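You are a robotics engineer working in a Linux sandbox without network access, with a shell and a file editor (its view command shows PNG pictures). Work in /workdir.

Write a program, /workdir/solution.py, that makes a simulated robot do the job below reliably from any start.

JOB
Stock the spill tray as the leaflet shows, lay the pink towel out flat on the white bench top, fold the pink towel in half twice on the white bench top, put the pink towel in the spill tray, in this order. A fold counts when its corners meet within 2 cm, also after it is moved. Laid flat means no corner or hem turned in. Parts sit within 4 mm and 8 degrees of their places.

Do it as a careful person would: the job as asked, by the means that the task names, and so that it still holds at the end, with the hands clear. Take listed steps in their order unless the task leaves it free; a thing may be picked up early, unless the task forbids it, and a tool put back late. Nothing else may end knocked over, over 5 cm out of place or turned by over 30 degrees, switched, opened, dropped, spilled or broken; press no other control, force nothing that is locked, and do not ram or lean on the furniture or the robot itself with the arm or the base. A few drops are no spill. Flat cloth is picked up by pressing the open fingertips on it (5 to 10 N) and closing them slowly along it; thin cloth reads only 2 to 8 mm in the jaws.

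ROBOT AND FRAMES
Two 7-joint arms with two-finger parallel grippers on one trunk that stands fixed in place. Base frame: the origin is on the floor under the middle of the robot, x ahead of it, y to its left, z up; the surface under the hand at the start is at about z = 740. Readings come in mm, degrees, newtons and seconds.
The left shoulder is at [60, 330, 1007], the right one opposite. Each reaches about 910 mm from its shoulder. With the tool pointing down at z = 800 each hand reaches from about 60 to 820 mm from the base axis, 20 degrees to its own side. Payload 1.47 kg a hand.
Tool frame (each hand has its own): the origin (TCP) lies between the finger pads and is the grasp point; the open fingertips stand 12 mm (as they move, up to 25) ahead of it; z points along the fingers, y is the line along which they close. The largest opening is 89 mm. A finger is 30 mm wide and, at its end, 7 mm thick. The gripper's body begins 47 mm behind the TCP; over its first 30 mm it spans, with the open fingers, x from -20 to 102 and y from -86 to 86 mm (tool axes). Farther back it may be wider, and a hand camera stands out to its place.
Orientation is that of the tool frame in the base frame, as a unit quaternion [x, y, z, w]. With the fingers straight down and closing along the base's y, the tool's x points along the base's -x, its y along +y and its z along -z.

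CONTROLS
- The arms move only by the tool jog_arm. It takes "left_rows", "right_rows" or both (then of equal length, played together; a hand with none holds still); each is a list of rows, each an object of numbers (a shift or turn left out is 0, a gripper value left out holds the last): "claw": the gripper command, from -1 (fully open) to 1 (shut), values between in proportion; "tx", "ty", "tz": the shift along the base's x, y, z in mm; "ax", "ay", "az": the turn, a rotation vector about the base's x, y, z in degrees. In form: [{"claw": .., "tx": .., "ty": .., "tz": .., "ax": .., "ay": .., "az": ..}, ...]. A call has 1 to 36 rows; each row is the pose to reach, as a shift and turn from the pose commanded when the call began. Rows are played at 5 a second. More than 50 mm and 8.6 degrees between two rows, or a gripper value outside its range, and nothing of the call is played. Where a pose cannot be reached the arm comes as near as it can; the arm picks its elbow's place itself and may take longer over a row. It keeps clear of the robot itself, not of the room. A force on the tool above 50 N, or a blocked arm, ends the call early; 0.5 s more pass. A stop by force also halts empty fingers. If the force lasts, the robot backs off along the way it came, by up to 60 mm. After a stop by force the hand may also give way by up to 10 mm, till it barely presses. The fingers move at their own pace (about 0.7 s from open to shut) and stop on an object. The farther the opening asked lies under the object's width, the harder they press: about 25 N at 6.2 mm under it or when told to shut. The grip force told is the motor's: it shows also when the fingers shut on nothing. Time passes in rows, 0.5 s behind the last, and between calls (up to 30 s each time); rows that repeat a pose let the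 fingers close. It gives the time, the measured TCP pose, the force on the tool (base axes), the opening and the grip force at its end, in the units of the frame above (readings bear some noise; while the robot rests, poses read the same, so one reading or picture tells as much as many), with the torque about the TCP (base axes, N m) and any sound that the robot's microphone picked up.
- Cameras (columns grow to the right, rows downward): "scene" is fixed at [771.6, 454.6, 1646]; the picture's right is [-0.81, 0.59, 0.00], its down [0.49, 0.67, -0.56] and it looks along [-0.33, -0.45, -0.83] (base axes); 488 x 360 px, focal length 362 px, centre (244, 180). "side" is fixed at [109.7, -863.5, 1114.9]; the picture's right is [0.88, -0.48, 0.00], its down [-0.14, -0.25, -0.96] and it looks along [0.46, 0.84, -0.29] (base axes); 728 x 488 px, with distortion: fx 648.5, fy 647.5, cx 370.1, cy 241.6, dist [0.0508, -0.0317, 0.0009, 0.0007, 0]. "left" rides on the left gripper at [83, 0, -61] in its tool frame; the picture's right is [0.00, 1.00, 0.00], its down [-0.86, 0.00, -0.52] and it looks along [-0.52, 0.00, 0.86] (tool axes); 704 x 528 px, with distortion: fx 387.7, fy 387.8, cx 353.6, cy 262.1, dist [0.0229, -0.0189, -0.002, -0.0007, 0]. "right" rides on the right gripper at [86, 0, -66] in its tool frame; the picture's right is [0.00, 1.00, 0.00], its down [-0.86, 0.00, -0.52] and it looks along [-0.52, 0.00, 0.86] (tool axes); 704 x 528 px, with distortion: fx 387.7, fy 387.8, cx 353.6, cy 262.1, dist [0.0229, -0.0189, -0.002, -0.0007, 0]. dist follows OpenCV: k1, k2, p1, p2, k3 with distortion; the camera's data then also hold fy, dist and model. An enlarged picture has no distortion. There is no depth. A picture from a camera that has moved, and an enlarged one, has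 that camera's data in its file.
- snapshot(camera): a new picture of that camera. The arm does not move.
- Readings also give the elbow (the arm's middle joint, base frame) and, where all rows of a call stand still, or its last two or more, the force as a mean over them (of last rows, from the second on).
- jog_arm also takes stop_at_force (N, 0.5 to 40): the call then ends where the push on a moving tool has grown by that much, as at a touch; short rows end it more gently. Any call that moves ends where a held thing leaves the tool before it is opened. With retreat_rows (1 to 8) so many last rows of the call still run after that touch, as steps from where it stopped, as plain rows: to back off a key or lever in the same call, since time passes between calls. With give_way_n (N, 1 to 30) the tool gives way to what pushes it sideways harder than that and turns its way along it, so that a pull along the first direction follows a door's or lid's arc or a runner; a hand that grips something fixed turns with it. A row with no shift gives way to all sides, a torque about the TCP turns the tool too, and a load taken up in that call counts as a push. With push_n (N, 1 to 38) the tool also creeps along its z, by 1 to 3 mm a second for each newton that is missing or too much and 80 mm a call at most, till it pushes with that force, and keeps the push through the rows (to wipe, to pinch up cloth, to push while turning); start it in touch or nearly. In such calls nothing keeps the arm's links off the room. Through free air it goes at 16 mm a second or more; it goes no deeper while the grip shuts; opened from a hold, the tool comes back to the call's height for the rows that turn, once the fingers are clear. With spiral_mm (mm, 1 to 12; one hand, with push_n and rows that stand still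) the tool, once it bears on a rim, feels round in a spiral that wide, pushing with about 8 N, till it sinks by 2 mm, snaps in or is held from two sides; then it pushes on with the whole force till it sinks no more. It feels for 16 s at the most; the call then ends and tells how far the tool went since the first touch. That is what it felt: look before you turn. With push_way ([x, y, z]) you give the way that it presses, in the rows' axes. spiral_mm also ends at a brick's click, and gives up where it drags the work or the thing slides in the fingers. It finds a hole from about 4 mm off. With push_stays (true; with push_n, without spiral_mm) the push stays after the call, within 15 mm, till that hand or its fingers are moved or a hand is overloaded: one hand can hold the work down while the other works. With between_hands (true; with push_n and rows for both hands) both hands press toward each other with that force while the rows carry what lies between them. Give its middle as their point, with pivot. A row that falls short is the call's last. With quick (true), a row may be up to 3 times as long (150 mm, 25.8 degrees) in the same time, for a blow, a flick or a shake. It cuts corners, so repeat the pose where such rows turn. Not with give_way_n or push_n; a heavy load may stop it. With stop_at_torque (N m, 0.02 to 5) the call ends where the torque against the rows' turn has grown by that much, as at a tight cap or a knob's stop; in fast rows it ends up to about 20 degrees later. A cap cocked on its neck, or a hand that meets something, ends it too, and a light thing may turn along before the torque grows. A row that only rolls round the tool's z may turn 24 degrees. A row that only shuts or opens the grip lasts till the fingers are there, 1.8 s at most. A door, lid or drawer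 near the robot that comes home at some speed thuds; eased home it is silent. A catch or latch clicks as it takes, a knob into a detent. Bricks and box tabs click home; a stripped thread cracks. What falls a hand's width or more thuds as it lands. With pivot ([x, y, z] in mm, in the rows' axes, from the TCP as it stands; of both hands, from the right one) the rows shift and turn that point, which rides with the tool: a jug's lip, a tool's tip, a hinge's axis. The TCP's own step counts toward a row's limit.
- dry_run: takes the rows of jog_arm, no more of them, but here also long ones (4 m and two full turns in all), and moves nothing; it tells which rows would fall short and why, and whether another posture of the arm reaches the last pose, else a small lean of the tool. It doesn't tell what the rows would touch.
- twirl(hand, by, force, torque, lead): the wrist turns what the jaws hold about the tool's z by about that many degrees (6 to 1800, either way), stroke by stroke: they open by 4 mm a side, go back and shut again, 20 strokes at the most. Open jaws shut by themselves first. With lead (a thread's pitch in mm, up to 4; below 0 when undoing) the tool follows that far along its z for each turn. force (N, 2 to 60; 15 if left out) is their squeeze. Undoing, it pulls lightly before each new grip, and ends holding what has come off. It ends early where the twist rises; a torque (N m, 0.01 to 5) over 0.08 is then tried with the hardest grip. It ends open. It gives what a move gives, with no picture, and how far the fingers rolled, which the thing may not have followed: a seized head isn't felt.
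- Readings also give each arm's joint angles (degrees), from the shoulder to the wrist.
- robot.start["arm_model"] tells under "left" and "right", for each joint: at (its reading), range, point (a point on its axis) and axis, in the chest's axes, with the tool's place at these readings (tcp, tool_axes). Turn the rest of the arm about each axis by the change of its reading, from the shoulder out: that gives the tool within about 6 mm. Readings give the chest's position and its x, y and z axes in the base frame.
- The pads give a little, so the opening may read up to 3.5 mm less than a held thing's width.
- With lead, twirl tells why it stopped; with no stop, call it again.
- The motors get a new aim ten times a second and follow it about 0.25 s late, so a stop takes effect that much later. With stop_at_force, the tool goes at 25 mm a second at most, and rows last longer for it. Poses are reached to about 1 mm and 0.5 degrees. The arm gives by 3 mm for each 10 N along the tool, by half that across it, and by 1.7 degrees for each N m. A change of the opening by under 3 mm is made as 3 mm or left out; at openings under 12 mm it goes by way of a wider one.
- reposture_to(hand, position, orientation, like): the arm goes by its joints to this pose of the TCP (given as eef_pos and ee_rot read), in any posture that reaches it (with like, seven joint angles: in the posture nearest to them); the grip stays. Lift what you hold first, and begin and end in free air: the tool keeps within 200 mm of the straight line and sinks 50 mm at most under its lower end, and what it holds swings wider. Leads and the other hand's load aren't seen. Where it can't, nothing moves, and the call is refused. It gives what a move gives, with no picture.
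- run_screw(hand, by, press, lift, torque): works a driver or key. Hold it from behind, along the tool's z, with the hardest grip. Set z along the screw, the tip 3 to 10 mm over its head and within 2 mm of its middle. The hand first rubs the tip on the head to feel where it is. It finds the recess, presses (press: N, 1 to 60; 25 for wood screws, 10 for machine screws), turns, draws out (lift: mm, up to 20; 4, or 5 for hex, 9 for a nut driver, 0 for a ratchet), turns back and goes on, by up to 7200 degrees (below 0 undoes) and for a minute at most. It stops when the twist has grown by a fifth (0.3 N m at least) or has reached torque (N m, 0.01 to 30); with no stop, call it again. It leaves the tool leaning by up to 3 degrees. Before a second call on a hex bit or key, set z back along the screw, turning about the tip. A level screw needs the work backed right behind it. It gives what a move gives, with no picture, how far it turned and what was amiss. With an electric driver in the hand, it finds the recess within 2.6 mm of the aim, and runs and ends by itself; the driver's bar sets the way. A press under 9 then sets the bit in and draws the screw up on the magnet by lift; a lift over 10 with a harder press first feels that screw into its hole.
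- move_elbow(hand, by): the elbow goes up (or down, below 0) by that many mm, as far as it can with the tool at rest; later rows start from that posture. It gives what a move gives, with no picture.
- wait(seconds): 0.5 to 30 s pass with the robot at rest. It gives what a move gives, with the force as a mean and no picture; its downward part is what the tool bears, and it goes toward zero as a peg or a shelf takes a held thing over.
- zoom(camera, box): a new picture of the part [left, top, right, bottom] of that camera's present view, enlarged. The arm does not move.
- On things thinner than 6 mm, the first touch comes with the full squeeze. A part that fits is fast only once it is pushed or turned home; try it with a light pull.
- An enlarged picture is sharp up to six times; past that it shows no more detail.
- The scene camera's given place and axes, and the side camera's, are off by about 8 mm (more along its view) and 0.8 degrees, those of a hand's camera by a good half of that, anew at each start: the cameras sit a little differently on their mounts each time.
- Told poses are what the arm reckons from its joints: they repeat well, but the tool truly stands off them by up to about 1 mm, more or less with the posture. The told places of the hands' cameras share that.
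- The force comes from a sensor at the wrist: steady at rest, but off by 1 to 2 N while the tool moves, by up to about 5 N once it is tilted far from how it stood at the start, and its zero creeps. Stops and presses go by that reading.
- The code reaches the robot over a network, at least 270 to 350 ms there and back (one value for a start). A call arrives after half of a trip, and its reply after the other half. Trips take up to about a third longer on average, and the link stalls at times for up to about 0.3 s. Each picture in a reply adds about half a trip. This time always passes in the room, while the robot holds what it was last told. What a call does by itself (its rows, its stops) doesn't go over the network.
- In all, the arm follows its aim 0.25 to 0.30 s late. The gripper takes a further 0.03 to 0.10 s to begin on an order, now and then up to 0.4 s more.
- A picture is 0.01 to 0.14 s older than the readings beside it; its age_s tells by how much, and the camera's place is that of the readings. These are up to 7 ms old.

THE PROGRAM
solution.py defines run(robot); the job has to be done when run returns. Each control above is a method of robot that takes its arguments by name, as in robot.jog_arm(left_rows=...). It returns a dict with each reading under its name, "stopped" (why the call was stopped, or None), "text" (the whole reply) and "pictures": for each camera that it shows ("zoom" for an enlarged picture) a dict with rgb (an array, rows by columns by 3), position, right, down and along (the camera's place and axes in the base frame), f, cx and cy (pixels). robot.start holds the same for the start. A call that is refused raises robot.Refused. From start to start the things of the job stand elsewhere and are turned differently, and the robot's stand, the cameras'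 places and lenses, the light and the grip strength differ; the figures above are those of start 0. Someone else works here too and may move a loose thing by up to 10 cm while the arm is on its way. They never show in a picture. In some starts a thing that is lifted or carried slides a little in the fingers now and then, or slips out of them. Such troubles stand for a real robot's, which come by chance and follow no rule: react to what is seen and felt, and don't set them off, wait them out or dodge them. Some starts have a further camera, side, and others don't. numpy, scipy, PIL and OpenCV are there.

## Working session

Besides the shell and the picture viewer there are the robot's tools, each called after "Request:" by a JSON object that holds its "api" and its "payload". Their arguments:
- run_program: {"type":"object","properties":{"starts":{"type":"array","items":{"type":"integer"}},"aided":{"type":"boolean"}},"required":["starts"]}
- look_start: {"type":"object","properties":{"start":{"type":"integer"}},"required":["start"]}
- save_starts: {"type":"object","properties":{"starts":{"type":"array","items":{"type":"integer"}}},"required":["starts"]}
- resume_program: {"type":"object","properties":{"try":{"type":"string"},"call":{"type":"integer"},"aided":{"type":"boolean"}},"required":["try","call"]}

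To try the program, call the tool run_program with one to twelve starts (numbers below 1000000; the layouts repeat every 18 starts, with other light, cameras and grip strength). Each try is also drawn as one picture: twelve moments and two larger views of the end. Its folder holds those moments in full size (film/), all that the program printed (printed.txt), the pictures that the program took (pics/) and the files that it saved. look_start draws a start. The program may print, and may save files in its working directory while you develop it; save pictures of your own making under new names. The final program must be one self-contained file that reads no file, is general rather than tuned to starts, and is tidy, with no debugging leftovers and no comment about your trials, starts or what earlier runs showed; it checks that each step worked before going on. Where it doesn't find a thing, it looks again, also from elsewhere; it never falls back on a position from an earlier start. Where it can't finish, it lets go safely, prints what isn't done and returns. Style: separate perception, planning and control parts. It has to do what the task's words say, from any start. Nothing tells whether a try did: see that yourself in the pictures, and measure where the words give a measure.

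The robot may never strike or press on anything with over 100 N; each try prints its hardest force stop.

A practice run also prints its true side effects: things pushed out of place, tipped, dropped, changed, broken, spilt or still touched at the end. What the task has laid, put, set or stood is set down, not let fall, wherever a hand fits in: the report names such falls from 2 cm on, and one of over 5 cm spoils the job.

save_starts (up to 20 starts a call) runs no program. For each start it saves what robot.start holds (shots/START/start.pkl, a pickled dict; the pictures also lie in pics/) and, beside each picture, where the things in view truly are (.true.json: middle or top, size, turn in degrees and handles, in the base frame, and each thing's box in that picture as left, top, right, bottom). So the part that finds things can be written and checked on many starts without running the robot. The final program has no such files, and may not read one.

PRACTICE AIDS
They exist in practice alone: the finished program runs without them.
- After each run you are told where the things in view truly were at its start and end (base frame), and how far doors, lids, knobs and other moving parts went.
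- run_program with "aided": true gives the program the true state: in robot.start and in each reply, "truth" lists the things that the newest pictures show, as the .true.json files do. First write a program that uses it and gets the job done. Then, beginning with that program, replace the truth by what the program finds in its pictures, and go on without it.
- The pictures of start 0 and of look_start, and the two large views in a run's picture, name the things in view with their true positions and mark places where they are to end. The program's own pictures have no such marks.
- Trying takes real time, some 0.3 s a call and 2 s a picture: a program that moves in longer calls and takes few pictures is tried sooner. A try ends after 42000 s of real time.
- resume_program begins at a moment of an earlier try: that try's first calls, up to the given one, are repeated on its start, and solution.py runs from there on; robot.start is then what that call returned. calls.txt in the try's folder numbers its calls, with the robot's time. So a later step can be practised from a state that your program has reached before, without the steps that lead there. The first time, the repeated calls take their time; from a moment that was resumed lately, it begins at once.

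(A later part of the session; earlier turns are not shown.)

View /workdir/view/a.png

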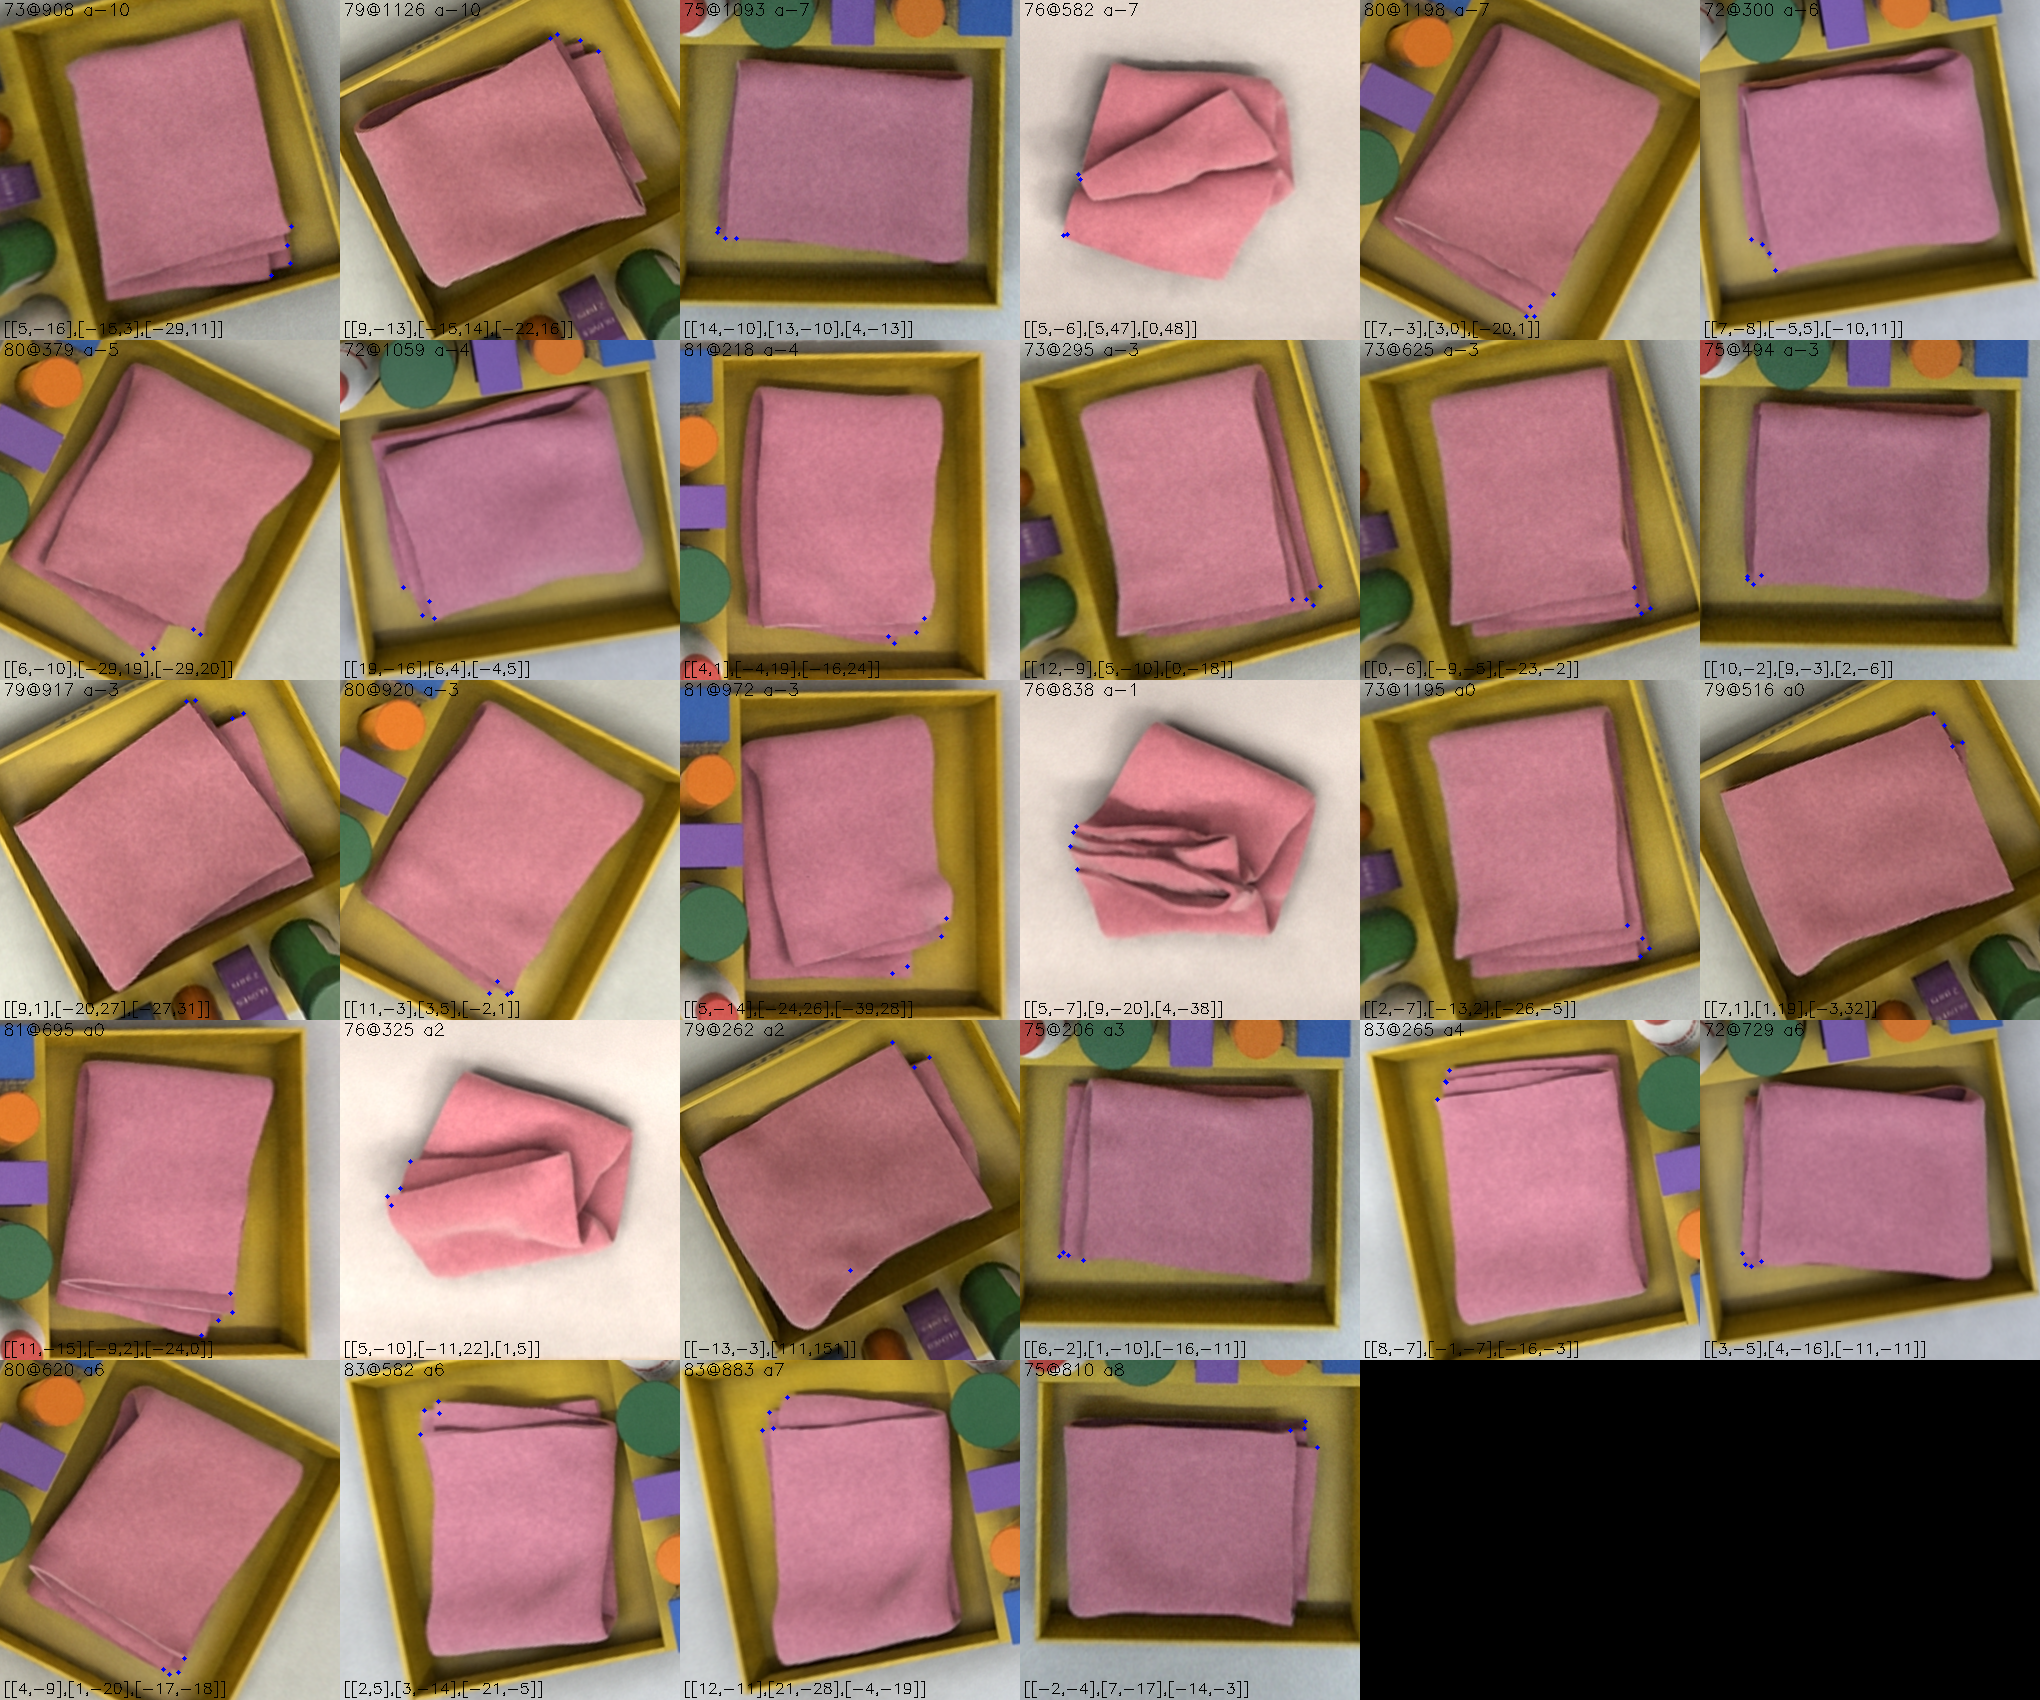

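```bash
cd /workdir; cat src/m_control.py; grep -B6 -A3 "carry LOST" runs/129_start76/log.txt | cut -c1-260 | head -40
```

```text
# ======================================================================================
# Control
# ======================================================================================

FULL_OPENING = 89.0
ROWS_PER_SECOND = 5.0
ROWS_PER_CALL = 36
TURN_PER_ROW = 8.0
TURN_PER_CALL = 140.0
FELL_SHORT = "the arm fell short"


def claw_for(opening):
    return float(np.clip(1 - 2 * opening / FULL_OPENING, -1, 1))


class Rig:
    """The robot's arms, grippers and cameras, in terms of poses and views."""

    def __init__(self, robot):
        self.robot = robot
        self.reading = robot.start
        self.mounts = {hand: np.zeros(6) for hand in HANDS}
        self.whites = {}

    def call(self, control, **arguments):
        reply = getattr(self.robot, control)(**arguments)
        if "left_eef_pos" in reply:
            self.reading = reply
        return reply

    def pose(self, hand):
        pos = np.array(self.reading[f"{hand}_eef_pos"], float)
        axes = Rotation.from_quat(self.reading[f"{hand}_ee_rot"]).as_matrix()
        forearm = bearing(pos - self.reading[f"{hand}_elbow"])
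        wound = forearm + SIDE[hand] * (self.reading[f"{hand}_joint angles"][6] + 180.0)
        return Pose.from_axes(pos, axes, wound)

    def opening(self, hand):
        return self.reading[f"{hand}_opening"]

    def is_gripping(self, hand):
        return self.reading[f"{hand}_gripper_force"] > 5 and self.opening(hand) > 1

    def force(self, hand):
        return np.array(self.reading.get(f"{hand}_mean force", self.reading[f"{hand}_ft_force"]), float)

    def look(self, camera):
        picture = self.call("snapshot", camera=camera)["pictures"][camera]
        white = self.whites.setdefault(camera, white_of(picture["rgb"]))
        if camera in HANDS:
            return View(picture, white, self.mounts[camera], self.pose(camera), self.opening(camera))
        return View(picture, white)

    def look_closely(self, hand, point, half):
        """An enlarged picture of what lies within so far of a point, or None if that is out of view."""
        view = self.look(hand)
        pixel, reach = view.project(point), half / view.pixel_size(point)
        if not view.shows(pixel, reach / 2):
            return None
        box = np.clip(np.append(pixel - reach, pixel + reach), 0, view.rgb.shape[1::-1] * 2)
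        picture = self.call("zoom", camera=hand, box=[int(edge) for edge in box])["pictures"]["zoom"]
        return View(picture, view.white, view.mount, view.hand_pose, view.opening)

    @staticmethod
    def row(start, pose, opening=None):
        turn = np.degrees(Rotation.from_matrix(pose.axes @ start.axes.T).as_rotvec())
        row = dict(zip(("tx", "ty", "tz", "ax", "ay", "az"), map(float, np.append(pose.pos - start.pos, turn))))
        if opening is not None:
            row["claw"] = claw_for(opening)
        return row

    def follow(self, paths, speed=220.0, openings=None, **options):
        """Take one or both hands through their waypoints, in step. Returns why it stopped early, or None."""
        openings = openings or {}
        last = {hand: self.pose(hand) for hand in paths}
        steps = []
        for waypoints in zip(*paths.values()):
            goal = dict(zip(paths, waypoints))
            count = max(rows_between(last[hand], goal[hand], speed) for hand in paths)
            steps += [{h: last[h].toward(goal[h], (k + 1) / count) for h in paths} for k in range(count)]
            last = goal
        while steps:
            start = {hand: self.pose(hand) for hand in paths}
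            count = 1
            while count < min(len(steps), ROWS_PER_CALL) and all(
                    turn_between(start[h], steps[count][h]) < TURN_PER_CALL for h in paths):
                count += 1
            rows = {f"{h}_rows": [self.row(start[h], step[h], openings.get(h)) for step in steps[:count]]
                    for h in paths}
            stopped = self.call("jog_arm", **rows, **options)["stopped"]
            if stopped:
                return stopped
            if not all(self.is_at(hand, steps[count - 1][hand], 12.0) for hand in paths):
                return FELL_SHORT
            steps = steps[count:]
        return None

    def move(self, hand, *waypoints, opening=None, **options):
        return self.follow({hand: waypoints}, openings={hand: opening}, **options)

    def play(self, paths, openings, repeat=1):
        """Go through poses that lie close together, each with its own opening and for so many rows."""
        self.call("jog_arm", **{f"{hand}_rows": [self.row(self.pose(hand), pose, opening)
                                                 for pose, opening in zip(poses, openings) for _ in range(repeat)]
                                for hand, poses in paths.items()})

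    def settle(self, hand, pose, tolerance=0.4):
        """Go the last little way to a pose."""
        for _ in range(2):
            if norm(self.pose(hand).pos - pose.pos) > tolerance:
                self.move(hand, pose, pose)

    def is_at(self, hand, pose, tolerance=6.0):
        now = self.pose(hand)
        return norm(now.pos - pose.pos) < tolerance and turn_between(now, pose) < 4

    def grip(self, openings):
        self.call("jog_arm", **{f"{hand}_rows": [{"claw": claw_for(opening)}] * 2 for hand, opening in openings.items()})

    def open_slowly(self, hands, opening):
        self.call("jog_arm", **{f"{hand}_rows": [{"claw": claw_for(step)} for step in np.linspace(
            min(self.opening(hand) + 10, opening), opening, 5)] for hand in hands})

    def press(self, hands, openings, push, drifts=None):
        """Keep these hands pushing along their fingers while they go through the openings.
        A hand's drift is its level shift for each millimetre that it has opened. True if a hand was overloaded."""
        def row(hand, opening):
            shift = max(opening - self.opening(hand), 0.0) * drifts[hand] if drifts else np.zeros(2)
            return {"claw": claw_for(opening), "tx": float(shift[0]), "ty": float(shift[1])}

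        rows = {f"{hand}_rows": [row(hand, step) for step in openings] for hand in hands}
        return "limit" in (self.call("jog_arm", push_n=push, **rows)["stopped"] or "")

    def reposture(self, hand, pose, elbow_out=False):
        """Go by the joints, into the posture with the elbow up and the forearm untwisted; or with the elbow a little
        to the side, from where the arm can stretch across the bench without the shoulder coming to its stop."""
        outward = bearing(pose.pos - SHOULDER[hand])
        like = np.array([-SIDE[hand] * outward, -15, 0, 110, 0, 85, SIDE[hand] * (pose.yaw - outward) - 180])
        if elbow_out:
            like += [-75, 35, 80, 0, -20, 0, 15]
        try:
            self.call("reposture_to", hand=hand, position=[float(v) for v in pose.pos], like=[float(v) for v in like],
                      orientation=[float(v) for v in Rotation.from_matrix(pose.axes).as_quat()])
        except self.robot.Refused:
            self.move(hand, pose)


def rows_between(first, second, speed):
    turns = Rotation.from_matrix([first.toward(second, share).axes for share in np.linspace(0, 1, 13)])
    fastest = 12 * np.degrees((turns[1:] * turns[:-1].inv()).magnitude().max())
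    return int(np.ceil(max(norm(second.pos - first.pos) * ROWS_PER_SECOND / speed, fastest / TURN_PER_ROW, 1.0)))

  [244 t522] stretch ('span', 442, 'side', -1.0)
  [249] smooth [4.5, 4.5] {'l':[[-7,6,-7],[18,12,-13]],'r':[[-14,-13,-11],[-46,-18,-16]]}
  [256 t552] observe f0 cover 0.60 mid [391 202] ang -4 sides [142 272 486 277] mis [234  44   3] dbt 0.0 | open 0.59 top 763 z[11, 0, 13, 0] d01,12,23,30,02,13 [369, 265, 371, 273, 476, 135]
  [263] press {'l': (3.8, np.float64(767.0), np.float64(6.04)), 'r': (2.6, np.float64(770.4), np.float64(6.52))}
  [264] take {'left': '2@15', 'right': '1@19'} {'l': 3.8, 'r': 2.6}
  [265] stopped: stopped in row 3 (right hand): the held thing left the tool; the commanded pose is now the
  [265] carry LOST {'l': (3.5, array([349., 434., 832.]), array([ 408.,  231., 1160.])), 'r': (0.0, array([504., 258., 827.]), array([ 408.,   -2., 1160.]))}
  MISHAP  carry
  [270] press {'l': (62.1, np.float64(767.0), np.float64(0.83))}
  [271] smooth [3.5] {'l':[[-3,9,-17],[-9,22,-22]]}
--
  [398 t894] observe f2 cover 0.25 mid [430 127] ang 1 sides [187 140 183 133] mis [ 5 11 17] dbt 0.7 | open 0.27 top 772  REL [[-1, 5], [27, -8], [13, -6]] z[0, 6, -1, 14] max 30
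  [402 t903] fit_tray 1.0
  [429] recorded bench right 8 9
  [435] press {'r': (16.6, np.float64(774.5), np.float64(12.4))}
  [436] take {'right': '3@62'} {'r': 16.6}
  [440] FELL SHORT {'right': (array([ 372., -167.,  816.]), array([ 396., -166.,  795.]), -269, [-34.3, -25.9, 62.2, 169.7, -49.0, -9.4, 170.8])} ["row 24 (row 24: the arm would meet the robot's body; short by 6.0 mm and 2.0 degrees)"]
  [440] carry LOST {'r': (14.4, array([ 372., -167.,  816.]), array([ 396., -166.,  795.]))}
  MISHAP  carry
  [447] FELL SHORT {'right': (array([345., 296., 882.]), array([347., 300., 896.]), -270, [64.0, 51.7, 3.2, 54.0, -2.8, 74.7, 156.2])} []
  [447 t995] recover 
--
  [654 t1537] observe f2 cover 0.25 mid [428 102] ang -4 sides [177 140 184 141] mis [5 4 2] dbt 1.2 | open 0.26 top 773  REL [[2, -3], [-5, 8], [-28, 4]] z[0, 17, 23, 22] max 30
  [658 t1545] fit_tray 0.99
  [685] recorded bench right 8 9
  [691] press {'r': (17.3, np.float64(774.6), np.float64(12.43))}
  [692] take {'right': '2@53'} {'r': 17.3}
  [696] FELL SHORT {'right': (array([ 371., -161.,  817.]), array([ 396., -160.,  795.]), -269, [-31.7, -24.9, 61.4, 170.0, -44.2, -8.5, 167.2])} ["row 24 (row 24: the arm would meet the robot's body; short by 7.0 mm and 2.0 degrees)"]
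  [696] carry LOST {'r': (13.1, array([ 371., -161.,  817.]), array([ 396., -160.,  795.]))}
  MISHAP  carry
  [703] FELL SHORT {'right': (array([346., 300., 881.]), array([349., 304., 897.]), -269, [61.4, 52.6, 8.3, 53.0, -6.7, 74.5, 157.3])} []
  [703 t1641] recover 
--
  [910 t2157] observe f2 cover 0.24 mid [433 108] ang 1 sides [190 138 180 129] mis [9 7 1] dbt 1.9 | open 0.27 top 775  REL [[0, -2], [-2, -2], [-24, -11]] z[0, 14, 21, 23] max 26
  [914 t2165] fit_tray 0.99
  [941] recorded bench right 8 9
  [947] press {'r': (14.7, np.float64(775.0), np.float64(12.4))}
  [948] take {'right': '0@50'} {'r': 14.7}
  [952] FELL SHORT {'right': (array([ 371., -165.,  817.]), array([ 396., -165.,  795.]), -269, [-33.1, -25.7, 61.2, 169.7, -49.1, -9.0, 170.9])} ["row 24 (row 24: the arm would meet the robot's body; short by 7.0 mm and 2.0 degrees)"]
  [952] carry LOST {'r': (12.5, array([ 371., -165.,  817.]), array([ 396., -165.,  795.]))}
```

```bash
cd /workdir; cat src/h_plan.py
```

```text
# ======================================================================================
# Planning: what is where, reach and clearance
# ======================================================================================

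SHOULDER = {hand: np.array([60.0, 330.0 * SIDE[hand], 1007.0]) for hand in HANDS}
ARM_SPAN = (150.0, 634.0)
WRIST_BEHIND_TCP, WRIST_OFFSET = 247.0, 76.0
CAMERA_IN_TOOL = np.array([85.0, 0.0, -63.0])
HIGH_Z = 1100.0
ROOM_TO_SLIDE = 30.0


@dataclass
class World:
    """What is known of the things on the bench."""
    tray: Place = None
    leaflet: Place = None
    front_x: float = None
    towel: np.ndarray = None
    loose: dict = field(default_factory=dict)
    stocked: list = field(default_factory=list)

    @property
    def well(self):
        return self.tray.to_base(rectangle(WELL_SIZE, WELL_CENTRE))

    def pocket(self, item):
        """The item's pose when it is seated."""
        return Frame(self.tray.to_base([item.pocket_x, POCKET_Y, TRAY_FLOOR]), turn3(self.tray.yaw * UP))

    def stocked_solids(self):
        return [self.pocket(item).to_base(item_solid(item)) for item in self.stocked]

    def solids(self, but=(), towel=True, tray=True):
        found = [frame.to_base(item_solid(item)) for item, frame in self.loose.items() if item not in but]
        found += self.stocked_solids() + [self.leaflet.to_base(leaflet_solid())]
        if tray:
            found += tray_parts(self.tray)
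        if towel and self.towel is not None:
            found.append(prism(self.towel, BENCH_Z, BENCH_Z + 60))
        return found

    def levels_at(self, xy):
        """The heights at which a thing about here could rest; none if it is off the bench or out of reach."""
        if (xy[0] < self.front_x - 25 or min(norm(xy - SHOULDER[hand][:2]) for hand in HANDS) > 880
                or outside_by(rectangle(LEAFLET_FOOT), self.leaflet.to_local(xy))[0] < -15):
            return []
        on_tray = self.tray.to_local(xy)
        if outside_by(rectangle(TRAY_SIZE), on_tray)[0] < 0:
            return [TRAY_FLOOR] + [TRAY_TOP] * int(on_tray[1] > 35)
        if self.towel is not None and outside_by(self.towel, xy)[0] < -15:
            return [BENCH_Z, BENCH_Z + 20, BENCH_Z + 40]
        return [BENCH_Z]


class Obstacles:
    def __init__(self, solids):
        self.faces = [np.unique(ConvexHull(solid).equations.round(4), axis=0) for solid in solids]

    def gap(self, points):
        """The least distance from these points to any obstacle, or a little less."""
        points = np.reshape(points, (-1, 3))
        return min((float((points @ f[:, :3].T + f[:, 3]).max(1).min()) for f in self.faces), default=np.inf)


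class Relief:
    """How high a point has to be, over each spot of the bench, to keep a margin from all that stands there."""

    def __init__(self, solids, margin=18.0):
        self.grid = LevelMap((-200, -1100), (1300, 1100), margin / 3)
        self.tops = np.full(self.grid.points.shape[:2], BENCH_Z + margin)
        disc = cv2.getStructuringElement(cv2.MORPH_ELLIPSE, (7, 7))
        for solid in solids:
            near = cv2.dilate(self.grid.fill(hull_of(solid[:, :2])).astype(np.uint8), disc) > 0
            faces = ConvexHull(solid).equations
            faces = faces[faces[:, 2] > 0.1]
            tops = ((margin - faces[:, 3] - self.grid.points[near] @ faces[:, :2].T) / faces[:, 2]).min(1)
            self.tops[near] = np.maximum(self.tops[near], tops)

    def lift(self, points):
        """How far these points have to rise, all together, to be clear."""
        cells = np.clip(np.round(self.grid.to_cells(points)).astype(int), 0, np.array(self.tops.shape[::-1]) - 1)
        return float((self.tops[cells[..., 1], cells[..., 0]] - points[..., 2]).max())


def block(xs, ys, zs, spacing=15.0):
    axes = [np.linspace(low, high, int(np.ceil(abs(high - low) / spacing)) + 1) for low, high in (xs, ys, zs)]
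    return np.stack(np.meshgrid(*axes), -1).reshape(-1, 3)


def hand_points(opening):
    """Points that fill a hand, in its tool frame."""
    half = opening / 2
    parts = [block((-20, 20), (-half - 42, half + 42), (-77, -47)), block((60, 104), (-24, 24), (-85, -47)),
             block((-65, 65), (-65, 65), (-300, -90), 33.0)]
    for side in (-1, 1):
        parts.append(block((-15, 15), (side * half, side * (half + 11)), (-20, fingertip_lead(opening))))
        parts.append(block((-15, 15), (side * half, side * (half + 26)), (-47, -25)))
    return np.vstack(parts)


def in_reach(hand, pose):
    fingers = pose.axes[:, 2]
    to_shoulder = SHOULDER[hand] - (pose.pos - WRIST_BEHIND_TCP * fingers)
    along = to_shoulder @ fingers
    span = np.hypot(along, norm(to_shoulder - along * fingers) - WRIST_OFFSET)
    return ARM_SPAN[0] < span < ARM_SPAN[1]


def middle_yaw(hand, xy):
    """The yaw at which the wrist has the most play."""
    return bearing(np.asarray(xy)[:2] - SHOULDER[hand][:2]) + SIDE[hand] * 172.0


def wound(hand, xy, yaw):
    """This yaw as the wrist would count it at that place."""
    return middle_yaw(hand, xy) + wrap(yaw - middle_yaw(hand, xy))


def can_take(hand, pose):
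    return in_reach(hand, pose) and abs(pose.yaw - middle_yaw(hand, pose.pos)) < 152.0


def route(hand, start, goal, world, opening, load=None, but=()):
    """Waypoints from one pose to another: up, across at the lowest clear height, and down.

    A load is kept high enough to slide in the fingers, over the bench, and round tall things if that is not far.
    """
    relief = Relief(world.solids(but))
    shares = np.linspace(0, 1, 41)
    turned = [start.toward(goal, share).axes for share in shares]
    offsets = np.array([hand_points(opening) @ axes.T for axes in turned])
    if load is not None:
        offsets = np.hstack([offsets, [load @ axes.T - ROOM_TO_SLIDE * UP for axes in turned]])
    way = (goal.pos - start.pos)[:2]
    best = (np.inf, None)
    for aside in (0,) if load is None else (0, 50, -50, 100, -100, 160, -160, 220, -220):
        via = start.toward(goal, 0.5).shifted(aside * across(unit(way)))
        track = np.array([np.interp(shares, [0, 0.5, 1], [start.pos[k], via.pos[k], goal.pos[k]]) for k in (0, 1)]).T
        z = relief.lift(offsets + at_height(track, 0.0)[:, None])
        cost = 5 * z + np.hypot(norm(way), 2 * aside)
        if cost < best[0] and (aside == 0 or in_reach(hand, via.at_z(z)) and via.pos[0] > world.front_x + 50):
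            best = (cost, [pose.at_z(max(z, pose.pos[2])) for pose in (start, via, goal)])
    return [drawn_in(hand, pose) for pose in best[1]] + [goal]


def drawn_in(hand, pose):
    """The pose, moved level toward the shoulder until the arm reaches it."""
    way = unit((SHOULDER[hand] - pose.pos)[:2])
    for shift in np.arange(0.0, 400.0, 5.0):
        if in_reach(hand, pose.shifted(shift * way)):
            return pose.shifted(shift * way)
    return pose


def viewing(hand, point, height, yaw, aside=0.0, slant=17.0):
    """A pose whose camera is that high over the point and has it in the clear part of its picture."""
    forward = heading(yaw)
    eye = np.asarray(point)[:2] - height * np.tan(np.radians(slant)) * forward + aside * across(forward)
    pos = at_height(eye + CAMERA_IN_TOOL[0] * forward, point[2] + height + CAMERA_IN_TOOL[2])
    return drawn_in(hand, Pose(pos, wound(hand, pos, yaw)))


def aiming(hand, pos, point, twist=0.0, slant=17.0):
    """A pose at pos that leans toward a far point, to have it in the clear part of its picture."""
    way = np.asarray(point) - pos
    lean = max(np.degrees(np.arctan2(norm(way[:2]) + 60.0, 60.0 - way[2])) - slant, 0.0)
    return drawn_in(hand, Pose(np.array(pos, float), wound(hand, pos, bearing(way) + twist), lean * unit(way[:2])))


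# ======================================================================================
# Planning: moving the items
# ======================================================================================

LOOK_BACK = 115.0
LEANS = (0, 10, -10, 18, -18, 26, -26, 34, 42)


@dataclass(frozen=True)
class Grasp:
    """A hand's pose on an item; held is the item's pose in the tool frame."""
    hand: str
    pose: Pose
    width: float
    held: Frame
    cost: float = 0.0

    @property
    def opening(self):
        return min(self.width + 34.0, 89.0)

    def backed_off(self, distance):
        return self.pose.shifted(-distance * self.pose.axes[:, 2])

    def pose_for(self, frame, near_yaw):
        """The hand's pose that brings the held item to this pose."""
        axes = frame.axes @ self.held.axes.T
        return Pose.from_axes(frame.pos - axes @ self.held.pos, axes, near_yaw)


def upright_holds(item, frame, leans):
    """Place, yaw, lean, width and cost of each way to hold an upright item."""
    if item.is_round:
        sides = [(yaw, item.size[0]) for yaw in np.arange(0.0, 360.0, 15.0)]
    else:
        sides = [(frame.yaw + 90 * k, item.size[(k + 1) % 2]) for k in range(4)]
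    return [(frame.to_base((item.grip_height + abs(lean) / 4) * UP), yaw, lean * heading(yaw), width,
             abs(lean) + 10 * (lean < 0)) for (yaw, width), lean in itertools.product(sides, leans)]


def lying_holds(item, frame):
    """The same for a lying item: from its top end at a slant, to stand it up, or else from above, to turn it;
    where the arm does not reach that far, leaning across it."""
    level = frame.to_base(item_solid(item))[:, 2].min()
    width = item.size[-1 if abs(frame.axes[2, 0]) > 0.7 else 0]
    ways = [(0.62, 0, -52, 0), (0.62, 0, -44, 10)]
    ways += [(share, turn, lean, 100 + abs(lean + 30) / 3 + 50 * abs(share - 0.5))
             for share in (0.15, 0.3, 0.5, 0.66) for turn in (0, 180) for lean in (0, -15, -30, 25)]
    spots = [frame.to_base(way[0] * item.height * UP) for way in ways]
    holds = [(at_height(spot, max(spot[2], level + 30)), frame.yaw + turn, lean * heading(frame.yaw + turn), width, cost)
             for spot, (_, turn, lean, cost) in zip(spots, ways)]
    for share, yaw, way in itertools.product((0.5, 0.3), (frame.yaw, frame.yaw + 180), (50, 90, 130, -50, -90, -130)):
        spot = frame.to_base(share * item.height * UP)
        lean = 20 * heading(yaw + way) / abs(heading(way)[1])
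        fingers = Pose(spot, yaw, lean).axes[:, 2]
        holds.append((spot + (level + 34 - spot[2]) / fingers[2] * fingers, yaw, lean, width, 150 + norm(lean) - share))
    return holds


def grasps(world, hand, item, frame, for_pocket=False, count=None):
    """Ways for a hand to take an item, best first, among all or the first so many kinds of hold;
    for the pocket, only those from straight above that fit it."""
    hard = Obstacles(world.solids(but=[item], towel=False))
    soft = Obstacles(world.solids(but=[item]))
    if frame.is_upright:
        holds = upright_holds(item, frame, (0,) if for_pocket else LEANS)
    else:
        holds = [] if for_pocket else lying_holds(item, frame)
    found = []
    for pos, yaw, lean, width, cost in holds[:count]:
        pose = Pose(pos, wound(hand, pos, yaw), lean)
        grasp = Grasp(hand, pose, width, pose.relative(frame))
        if for_pocket and width != item.size[-1]:
            continue
        if not all(can_take(hand, p) for p in (pose, pose.shifted(60 * UP), grasp.backed_off(LOOK_BACK))):
            continue
        swept = np.array([grasp.backed_off(d).to_base(hand_points(grasp.opening)) for d in (0, 30, 70, LOOK_BACK)])
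        gap = hard.gap(swept)
        if gap > 4:
            cost += 2 * max(25 - gap, 0) + max(10 - soft.gap(swept), 0) + abs(pose.yaw - middle_yaw(hand, pos)) / 40
            found.append(replace(grasp, cost=cost))
    return sorted(found, key=lambda grasp: grasp.cost)


def pocket_pose(world, item):
    """The right hand's pose with the item seated: fingers across the rack, camera where it has most room."""
    pos = world.pocket(item).to_base(item.grip_height * UP)
    obstacles = Obstacles(world.solids(but=[item], towel=False, tray=False))
    options = []
    for turn in (180.0, 0.0):
        pose = Pose(pos, wound("right", pos, world.tray.yaw + turn))
        if can_take("right", pose):
            options.append((obstacles.gap(pose.to_base(hand_points(item.size[-1] + 16))), pose))
    if not options:
        raise Trouble(f"the pocket of the {item.name} is out of reach")
    return max(options, key=lambda option: min(option[0], 7.0))[1]


def righting(grasp):
    """The turn that sets the held item upright; None if the hand cannot lean that far."""
    turn = turn_onto(grasp.pose.carrying(grasp.held).axes[:, 2], UP)
    return turn if (turn @ grasp.pose.axes)[2, 2] < -0.62 else None


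def is_handy(world, item, frame):
    """Whether an upright item can be taken for its pocket, or a lying one to be set upright."""
    if frame.is_upright:
        return bool(grasps(world, "right", item, frame, for_pocket=True))
    options = [grasp for hand in HANDS for grasp in grasps(world, hand, item, frame, count=2)]
    return any(righting(grasp) is not None and grasp.cost < 45 for grasp in options)


def relay_pose(world, item, grasp):
    """The pose that sets the held item down: upright if the hand can do that, or else as it is in a better place,
    or else where it was."""
    axes, turn = grasp.pose.carrying(grasp.held).axes, righting(grasp)
    upright = [] if turn is None else setting_down(world, item, grasp, turn @ axes)
    return next(itertools.chain(upright, setting_down(world, item, grasp, axes)), grasp.pose)


def setting_down(world, item, grasp, axes):
    """Poses that set the held item down free on the bench, tilted as these axes are, where it is handy; best first."""
    stands = axes[2, 2] > 0.9
    others = [hull_of(solid[:, :2]) for solid in world.solids(but=[item], tray=False) + [tray_solid(world.tray)]]
    spots = LevelMap((world.front_x + 70, -420), (720, 400), 20.0 if stands else 30.0).points.reshape(-1, 2)
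    room = np.min([outside_by(outline, spots) for outline in others], 0) - (item.radius if stands else item.height / 2)
    way = np.linalg.norm(spots - grasp.pose.pos[:2], axis=1)
    obstacles = Obstacles(world.solids(but=[item], towel=False))
    points = hand_points(grasp.opening)
    for index in np.argsort(way / 12 - np.minimum(room, 75)):
        xy = spots[index]
        taker = "right" if in_reach("right", Pose(at_height(xy + 12 * unit(xy), 940.0), 0.0)) else "left"
        if room[index] < 15 or stands and taker == "left":
            continue
        first = 0.0 if stands else bearing(SHOULDER[taker][:2] - xy) - bearing(axes[:, 2])
        for turn in first + np.array([0, -30, 30, -60, 60, -90, 90, -125, 125, 180]):
            goal = resting(item, xy, turn3(turn * UP) @ axes)
            pose = grasp.pose_for(goal, middle_yaw(grasp.hand, xy))
            if (can_take(grasp.hand, pose) and in_reach(grasp.hand, pose.shifted(100 * UP))
                    and pose.to_base(points)[:, 2].min() > BENCH_Z + 2
                    and obstacles.gap([pose.shifted(z * UP).to_base(points) for z in (0, 50, 100)]) > 12
                    and is_handy(world, item, goal)):
                yield pose
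                break


def dragging(world, item, frame):
    """A hand, its pose with the shut fingertips on top of a lying item, and the shift that draws the item
    into the open; or None."""
    obstacles = Obstacles(world.solids(but=[item], towel=False))
    solid = frame.to_base(item_solid(item))
    axis = frame.to_base(np.linspace(0, item.height, 5)[:, None] * UP)
    points = hand_points(0.0)
    options = []
    for shift in (at_height(50 * heading(way), 0.0) for way in frame.yaw + np.arange(0, 360, 45)):
        gaps = [obstacles.gap(axis + share * shift) for share in (0, 0.3, 0.6, 1)]
        if min(gaps) < gaps[0] - 4:
            continue
        for hand, spot, turn, lean in itertools.product(HANDS, axis[1:4], range(0, 360, 90), [(0, 0), *circle(50, count=8)]):
            pose = Pose(at_height(spot, solid[:, 2].max() + 4), wound(hand, spot, frame.yaw + turn), np.array(lean, float))
            pose = pose.shifted(-fingertip_lead(0) * pose.axes[:, 2])
            path = [pose.shifted(90 * UP), pose, pose.shifted(shift), pose.shifted(shift + 90 * UP)]
            if all(can_take(hand, stop) for stop in path) and obstacles.gap([stop.to_base(points) for stop in path]) > 4:
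                options.append((gaps[-1] - norm(lean) / 5, hand, pose, shift))
                break
    return max(options, key=lambda option: option[0])[1:] if options else None
```

```bash
cd /workdir; cat src/q_stock.py; cut -c1-250 runs/129_start74/log.txt | head -32; grep STATE runs/129_start76/log.txt | cut -c1-60
```

```text
# ======================================================================================
# The job: stocking the tray
# ======================================================================================

PECKS = 2.3 * np.array([(0, 0), (1, 0), (-1, 0), (0, 1), (0, -1), (1, 1), (-1, -1), (1, -1), (-1, 1), (2, 0), (-2, 0)])


class Stocker:
    def __init__(self, worker):
        self.worker, self.rig, self.world = worker, worker.rig, worker.world

    def stock(self, item):
        """Seat an item in its pocket; if it cannot be taken for that as it is, first set it where it can."""
        for _ in range(14):
            if item in self.world.stocked:
                return
            if item not in self.world.loose:
                self.search(item)
            direct = grasps(self.world, "right", item, self.world.loose[item], for_pocket=True)
            if not direct:
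                if not self.shift(item):
                    self.make_room(item)
                continue
            grasp = self.take(item, direct[0], True)
            if grasp is not None:
                self.seat(item, grasp)
        raise Trouble(f"the {item.name} is not in its pocket")

    def shift(self, item):
        """Have either hand set the item down in a better place. False if neither can get at it."""
        options = [grasp for hand in HANDS for grasp in grasps(self.world, hand, item, self.world.loose[item])]
        grasp = self.take(item, min(options, key=lambda option: option.cost), False) if options else None
        if grasp is not None:
            self.relay(item, grasp)
        return bool(options)

    def make_room(self, item):
        """Set aside a neighbour of an item that no hand can get at; failing that, draw a lying one into the open.
        It is then looked for again."""
        loose = self.world.loose
        distances = {other: norm(frame.pos - loose[item].pos) for other, frame in loose.items() if other != item}
        if not any(self.shift(other) for other in sorted(distances, key=distances.get) if distances[other] < 130):
            frame = loose.pop(item)
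            plan = None if frame.is_upright else dragging(self.world, item, frame)
            if plan:
                self.drag(*plan)

    def drag(self, hand, pose, shift):
        self.worker.go(hand, pose.shifted(60 * UP), 0.0)
        if self.rig.move(hand, pose.shifted(-14 * UP), stop_at_force=3, speed=25):
            self.rig.move(hand, self.rig.pose(hand).shifted(shift), speed=25)
        self.rig.move(hand, self.rig.pose(hand).shifted(90 * UP), speed=80)

    def search(self, item):
        for hand in sorted(HANDS, key=lambda h: self.rig.is_at(h, parking(h))):
            self.worker.note_things(self.worker.sweep(hand) + [self.rig.look("scene")], [item], fallen=True)
            if item in self.world.loose:
                return
        raise Trouble(f"the {item.name} was not found")

    def measure(self, hand, item):
        """Look at an item from where the hand is and note it as stocked, loose or lost. Returns a loose one's pose."""
        view = self.rig.look(hand)
        before = self.world.loose.pop(item, None)
        self.follow_others(view)
        if is_seated(view, item, self.world.pocket(item)):
            self.world.stocked.append(item)
            return None
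        for score, frame in spot_item(view, item, self.world.levels_at, fallen=True)[:3]:
            share = score - 0.05
            if frame.is_upright:
                frame, share = fit_top(view, item, frame)
            if score > 0.55 and share > 0.5:
                self.world.loose[item] = as_before(view, item, frame, before)
                return self.world.loose[item]
        return None

    def follow_others(self, view):
        """Note where loose items that the picture shows clearly have been moved to."""
        for item, before in self.world.loose.items():
            for score, frame in spot_item(view, item, self.world.levels_at, fallen=True)[:1]:
                if score > 0.8 and 12 < norm(item_middle(item, frame) - item_middle(item, before)) < 130:
                    self.world.loose[item] = frame

    def take(self, item, grasp, for_pocket):
        """Look, close in and grip. Returns the grasp as made, or None if the item was not as expected."""
        hand, expected = grasp.hand, self.world.loose[item]
        self.worker.go(hand, grasp.backed_off(LOOK_BACK), FULL_OPENING)
        frame = self.measure(hand, item)
        if frame is None or norm(frame.pos - expected.pos) > 20:
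            return None
        options = [option for option in grasps(self.world, hand, item, frame, for_pocket)
                   if turn_between(option.pose, grasp.pose) < 25]
        if not options:
            return None
        grasp = min(options, key=lambda option: turn_between(option.pose, grasp.pose))
        self.rig.move(hand, grasp.backed_off(LOOK_BACK), grasp.backed_off(item.height - item.grip_height + 36.0))
        again = self.measure(hand, item)
        if again is not None and norm(item_middle(item, again) - item_middle(item, frame)) < 7:
            if not self.rig.move(hand, grasp.pose, opening=grasp.opening, stop_at_force=7):
                self.rig.settle(hand, grasp.pose)
                self.rig.grip({hand: grasp.width + 6})
                self.rig.grip({hand: grasp.width - 7})
                if self.holds(grasp):
                    return grasp
            self.rig.grip({hand: grasp.opening})
        self.rig.move(hand, grasp.backed_off(LOOK_BACK))
        return None

    def holds(self, grasp):
        return abs(self.rig.opening(grasp.hand) - grasp.width + 0.5) < 3.5

    def carry(self, item, grasp, goal):
        """Take the held item to a pose. If it is lost on the way, rise and look for it."""
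        self.worker.go(grasp.hand, goal, load=grasp.held.to_base(item_solid(item)), but=[item])
        return self.still_holds(item, grasp)

    def still_holds(self, item, grasp):
        if self.holds(grasp):
            return True
        pose = self.rig.pose(grasp.hand)
        self.rig.move(grasp.hand, drawn_in(grasp.hand, pose.shifted(60 * UP)), opening=grasp.opening)
        self.worker.look_from_above(grasp.hand, viewing(grasp.hand, at_height(pose.pos, BENCH_Z), 400, pose.yaw))
        self.measure(grasp.hand, item)
        return False

    def as_held(self, item, grasp):
        """The grasp as it now is, seen by the hand's camera."""
        return replace(grasp, pose=self.rig.pose(grasp.hand),
                       held=spot_in_hand(self.rig.look(grasp.hand), item, grasp.held))

    def relay(self, item, grasp):
        """Set the held item down where the right hand can take it better."""
        hand = grasp.hand
        goal = relay_pose(self.world, item, grasp)
        if not self.carry(item, grasp, goal.shifted(50 * UP)):
            return
        self.rig.move(hand, goal.shifted(-12 * UP), stop_at_force=3, speed=25)
        if self.still_holds(item, grasp):
            self.rig.grip({hand: grasp.opening})
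            grasp = replace(grasp, pose=self.rig.pose(hand))
            frame = grasp.pose.carrying(grasp.held)
            self.world.loose[item] = resting(item, item_middle(item, frame)[:2], frame.axes)
            self.rig.move(hand, grasp.backed_off(LOOK_BACK))

    def check_tray(self, item, grasp):
        """Refine the tray's place from a picture past the held item. False if the tray is no longer there."""
        view = self.rig.look("right")
        hiding = self.world.stocked_solids() + [view.hand_pose.carrying(grasp.held).to_base(item_solid(item))]
        tray = refine_tray(view, self.world.tray, hiding)
        self.world.tray = tray or self.world.tray
        return tray is not None

    def bring_to_pocket(self, item, grasp):
        """Bring the held item over its pocket, along the rack's free part. Returns the grasp as it then is, or None."""
        over = pocket_pose(self.world, item).shifted((TRAY_TOP - TRAY_FLOOR + 50) * UP)
        if not self.carry(item, grasp, over.shifted(35 * heading(self.world.tray.yaw))):
            return None
        if not self.check_tray(item, grasp):
            self.relay(item, replace(grasp, pose=self.rig.pose("right")))
            self.world.tray = self.worker.find_tray()
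            return None
        self.rig.move("right", pocket_pose(self.world, item).at_z(over.pos[2]), speed=60)
        return self.as_held(item, grasp) if self.still_holds(item, grasp) else None

    def seat(self, item, grasp):
        """Put the held item in its pocket and look at it there; if it will not go in, set it down again."""
        now = self.bring_to_pocket(item, grasp)
        if now is None:
            return
        swung = now.held.axes[:, 2] @ grasp.held.axes[:, 2] < 0.999
        if swung or not self.insert(item, grasp):
            if self.still_holds(item, now):
                self.relay(item, replace(now, pose=self.rig.pose("right")))
            return
        self.rig.grip({"right": grasp.width + 16})
        self.rig.move("right", self.rig.pose("right").at_z(TRAY_FLOOR + item.grip_height + LOOK_BACK + 15))
        self.rig.grip({"right": FULL_OPENING})
        self.measure("right", item)

    def insert(self, item, grasp):
        """Lower the item till it bears; while that is on the pocket's rim, lift it and try beside. False if in vain."""
        seated = pocket_pose(self.world, item)
        over = z = self.rig.pose("right").pos[2]
        for offset in PECKS:
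            goal = seated.shifted(turn2(self.world.tray.yaw) @ offset)
            self.rig.move("right", self.rig.pose("right").at_z(z), goal.at_z(z), goal.at_z(z), speed=40)
            self.rig.move("right", goal.shifted(-6 * UP), stop_at_force=4, speed=25)
            pose = self.rig.pose("right")
            if not self.holds(grasp):
                return True
            if pose.pos[2] < goal.pos[2] + 12 or pose.carrying(self.as_held(item, grasp).held).pos[2] < TRAY_FLOOR + 14:
                return True
            z = pose.pos[2] + 6
        self.rig.move("right", self.rig.pose("right").at_z(over))
        return False
  [7 t14] fit_tray 0.95
  [16 t31] fit_tray 0.96
  [22 t44] fit_tray 0.92
mounts {'left': [-0.64, 0.01, -0.46, 1.29, 1.89, -9.99], 'right': [-0.29, 0.08, -0.19, 1.23, 1.74, 5.06]} tray [1.4 0. ] 0.0 z740 tilt0 leaf [4. 1.] -1.0 z740 tilt0 220.0 51.5
   disinfectant bottle [ 0.5 -1.3  0. ] 0.0 up | z740 tilt0
   absorbent shaker [ 1.4 -2.1  0. ] 0.0 up | z740 tilt0
   glove pack [-1.2  2.9  0.5] 13.0 up | z740 tilt0
   waste bag roll [ 0.1 -2.3  0.5] 0.0 up | z740 tilt0
   wipe pack [ 2.6 -1.7  0.5] 8.0 up | z740 tilt0
  [31 t60] measure ('left', 'disinfec', '[ 0.8 -1.8  0. ] 0.0 up | z740 tilt0')
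  [33 t62] measure ('left', 'disinfec', '[ 0.1 -1.7  0. ] 0.0 up | z740 tilt0')
  [36 t70] take ('left', True, 'lean', 0, False)
  [38] stopped: stopped in row 13 (left hand): the force on the tool changed by as much as was asked; the 
  [40 t83] relay [ 0.9 -0.   0.1] 0.0 up | z740 tilt0
  [45 t92] measure ('right', 'disinfec', '[-0.3  0.3  0. ] 0.0 up | z740 tilt0')
  [47 t95] measure ('right', 'disinfec', '[-0.1  0.5  0. ] 0.0 up | z740 tilt0')
  [52 t107] take ('right', True, 'lean', 0, True)
  [54 t114] fit_tray 1.0
  [54 t114] refine_tray [0.8 0.1] 0.0 z740 tilt0
  [56 t116] as_held (array([0., 0., 0.]), 'true', (array([-0.5, -0.3, -0.1]), 0))
  [58] stopped: stopped in row 17 (right hand): the force on the tool changed by as much as was asked; the
  [58 t122] insert (True, array([-0.5, -0.3, -0.3]))
  [62 t127] measure ('right', 'disinfec', None)
STOCKED disinfectant bottle [0.7 0.3 0. ] 0.0 up | z744 tilt0 127.4 62
  [67 t138] measure ('left', 'absorben', '[ 0.4 -1.2  0. ] 0.0 up | z740 tilt0')
  [69 t142] measure ('left', 'absorben', '[ 0.4 -1.6  0. ] 0.0 up | z740 tilt0')
  [72 t149] take ('left', True, 'lean', 0, False)
  [74] stopped: stopped in row 13 (left hand): the force on the tool changed by as much as was asked; the 
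  [76 t159] relay [0.1 0.  0. ] 0.0 up | z740 tilt0
  [81 t169] measure ('right', 'absorben', '[0.4 0.4 0. ] 0.0 up | z740 tilt0')
  [83 t172] measure ('right', 'absorben', '[0.1 0.6 0. ] 0.0 up | z740 tilt0')
  [86 t179] take ('right', True, 'lean', 0, True)
STATE [[388.3, -199.6, -179.0], [736.0, -86.0, -92.0], 218.0
```

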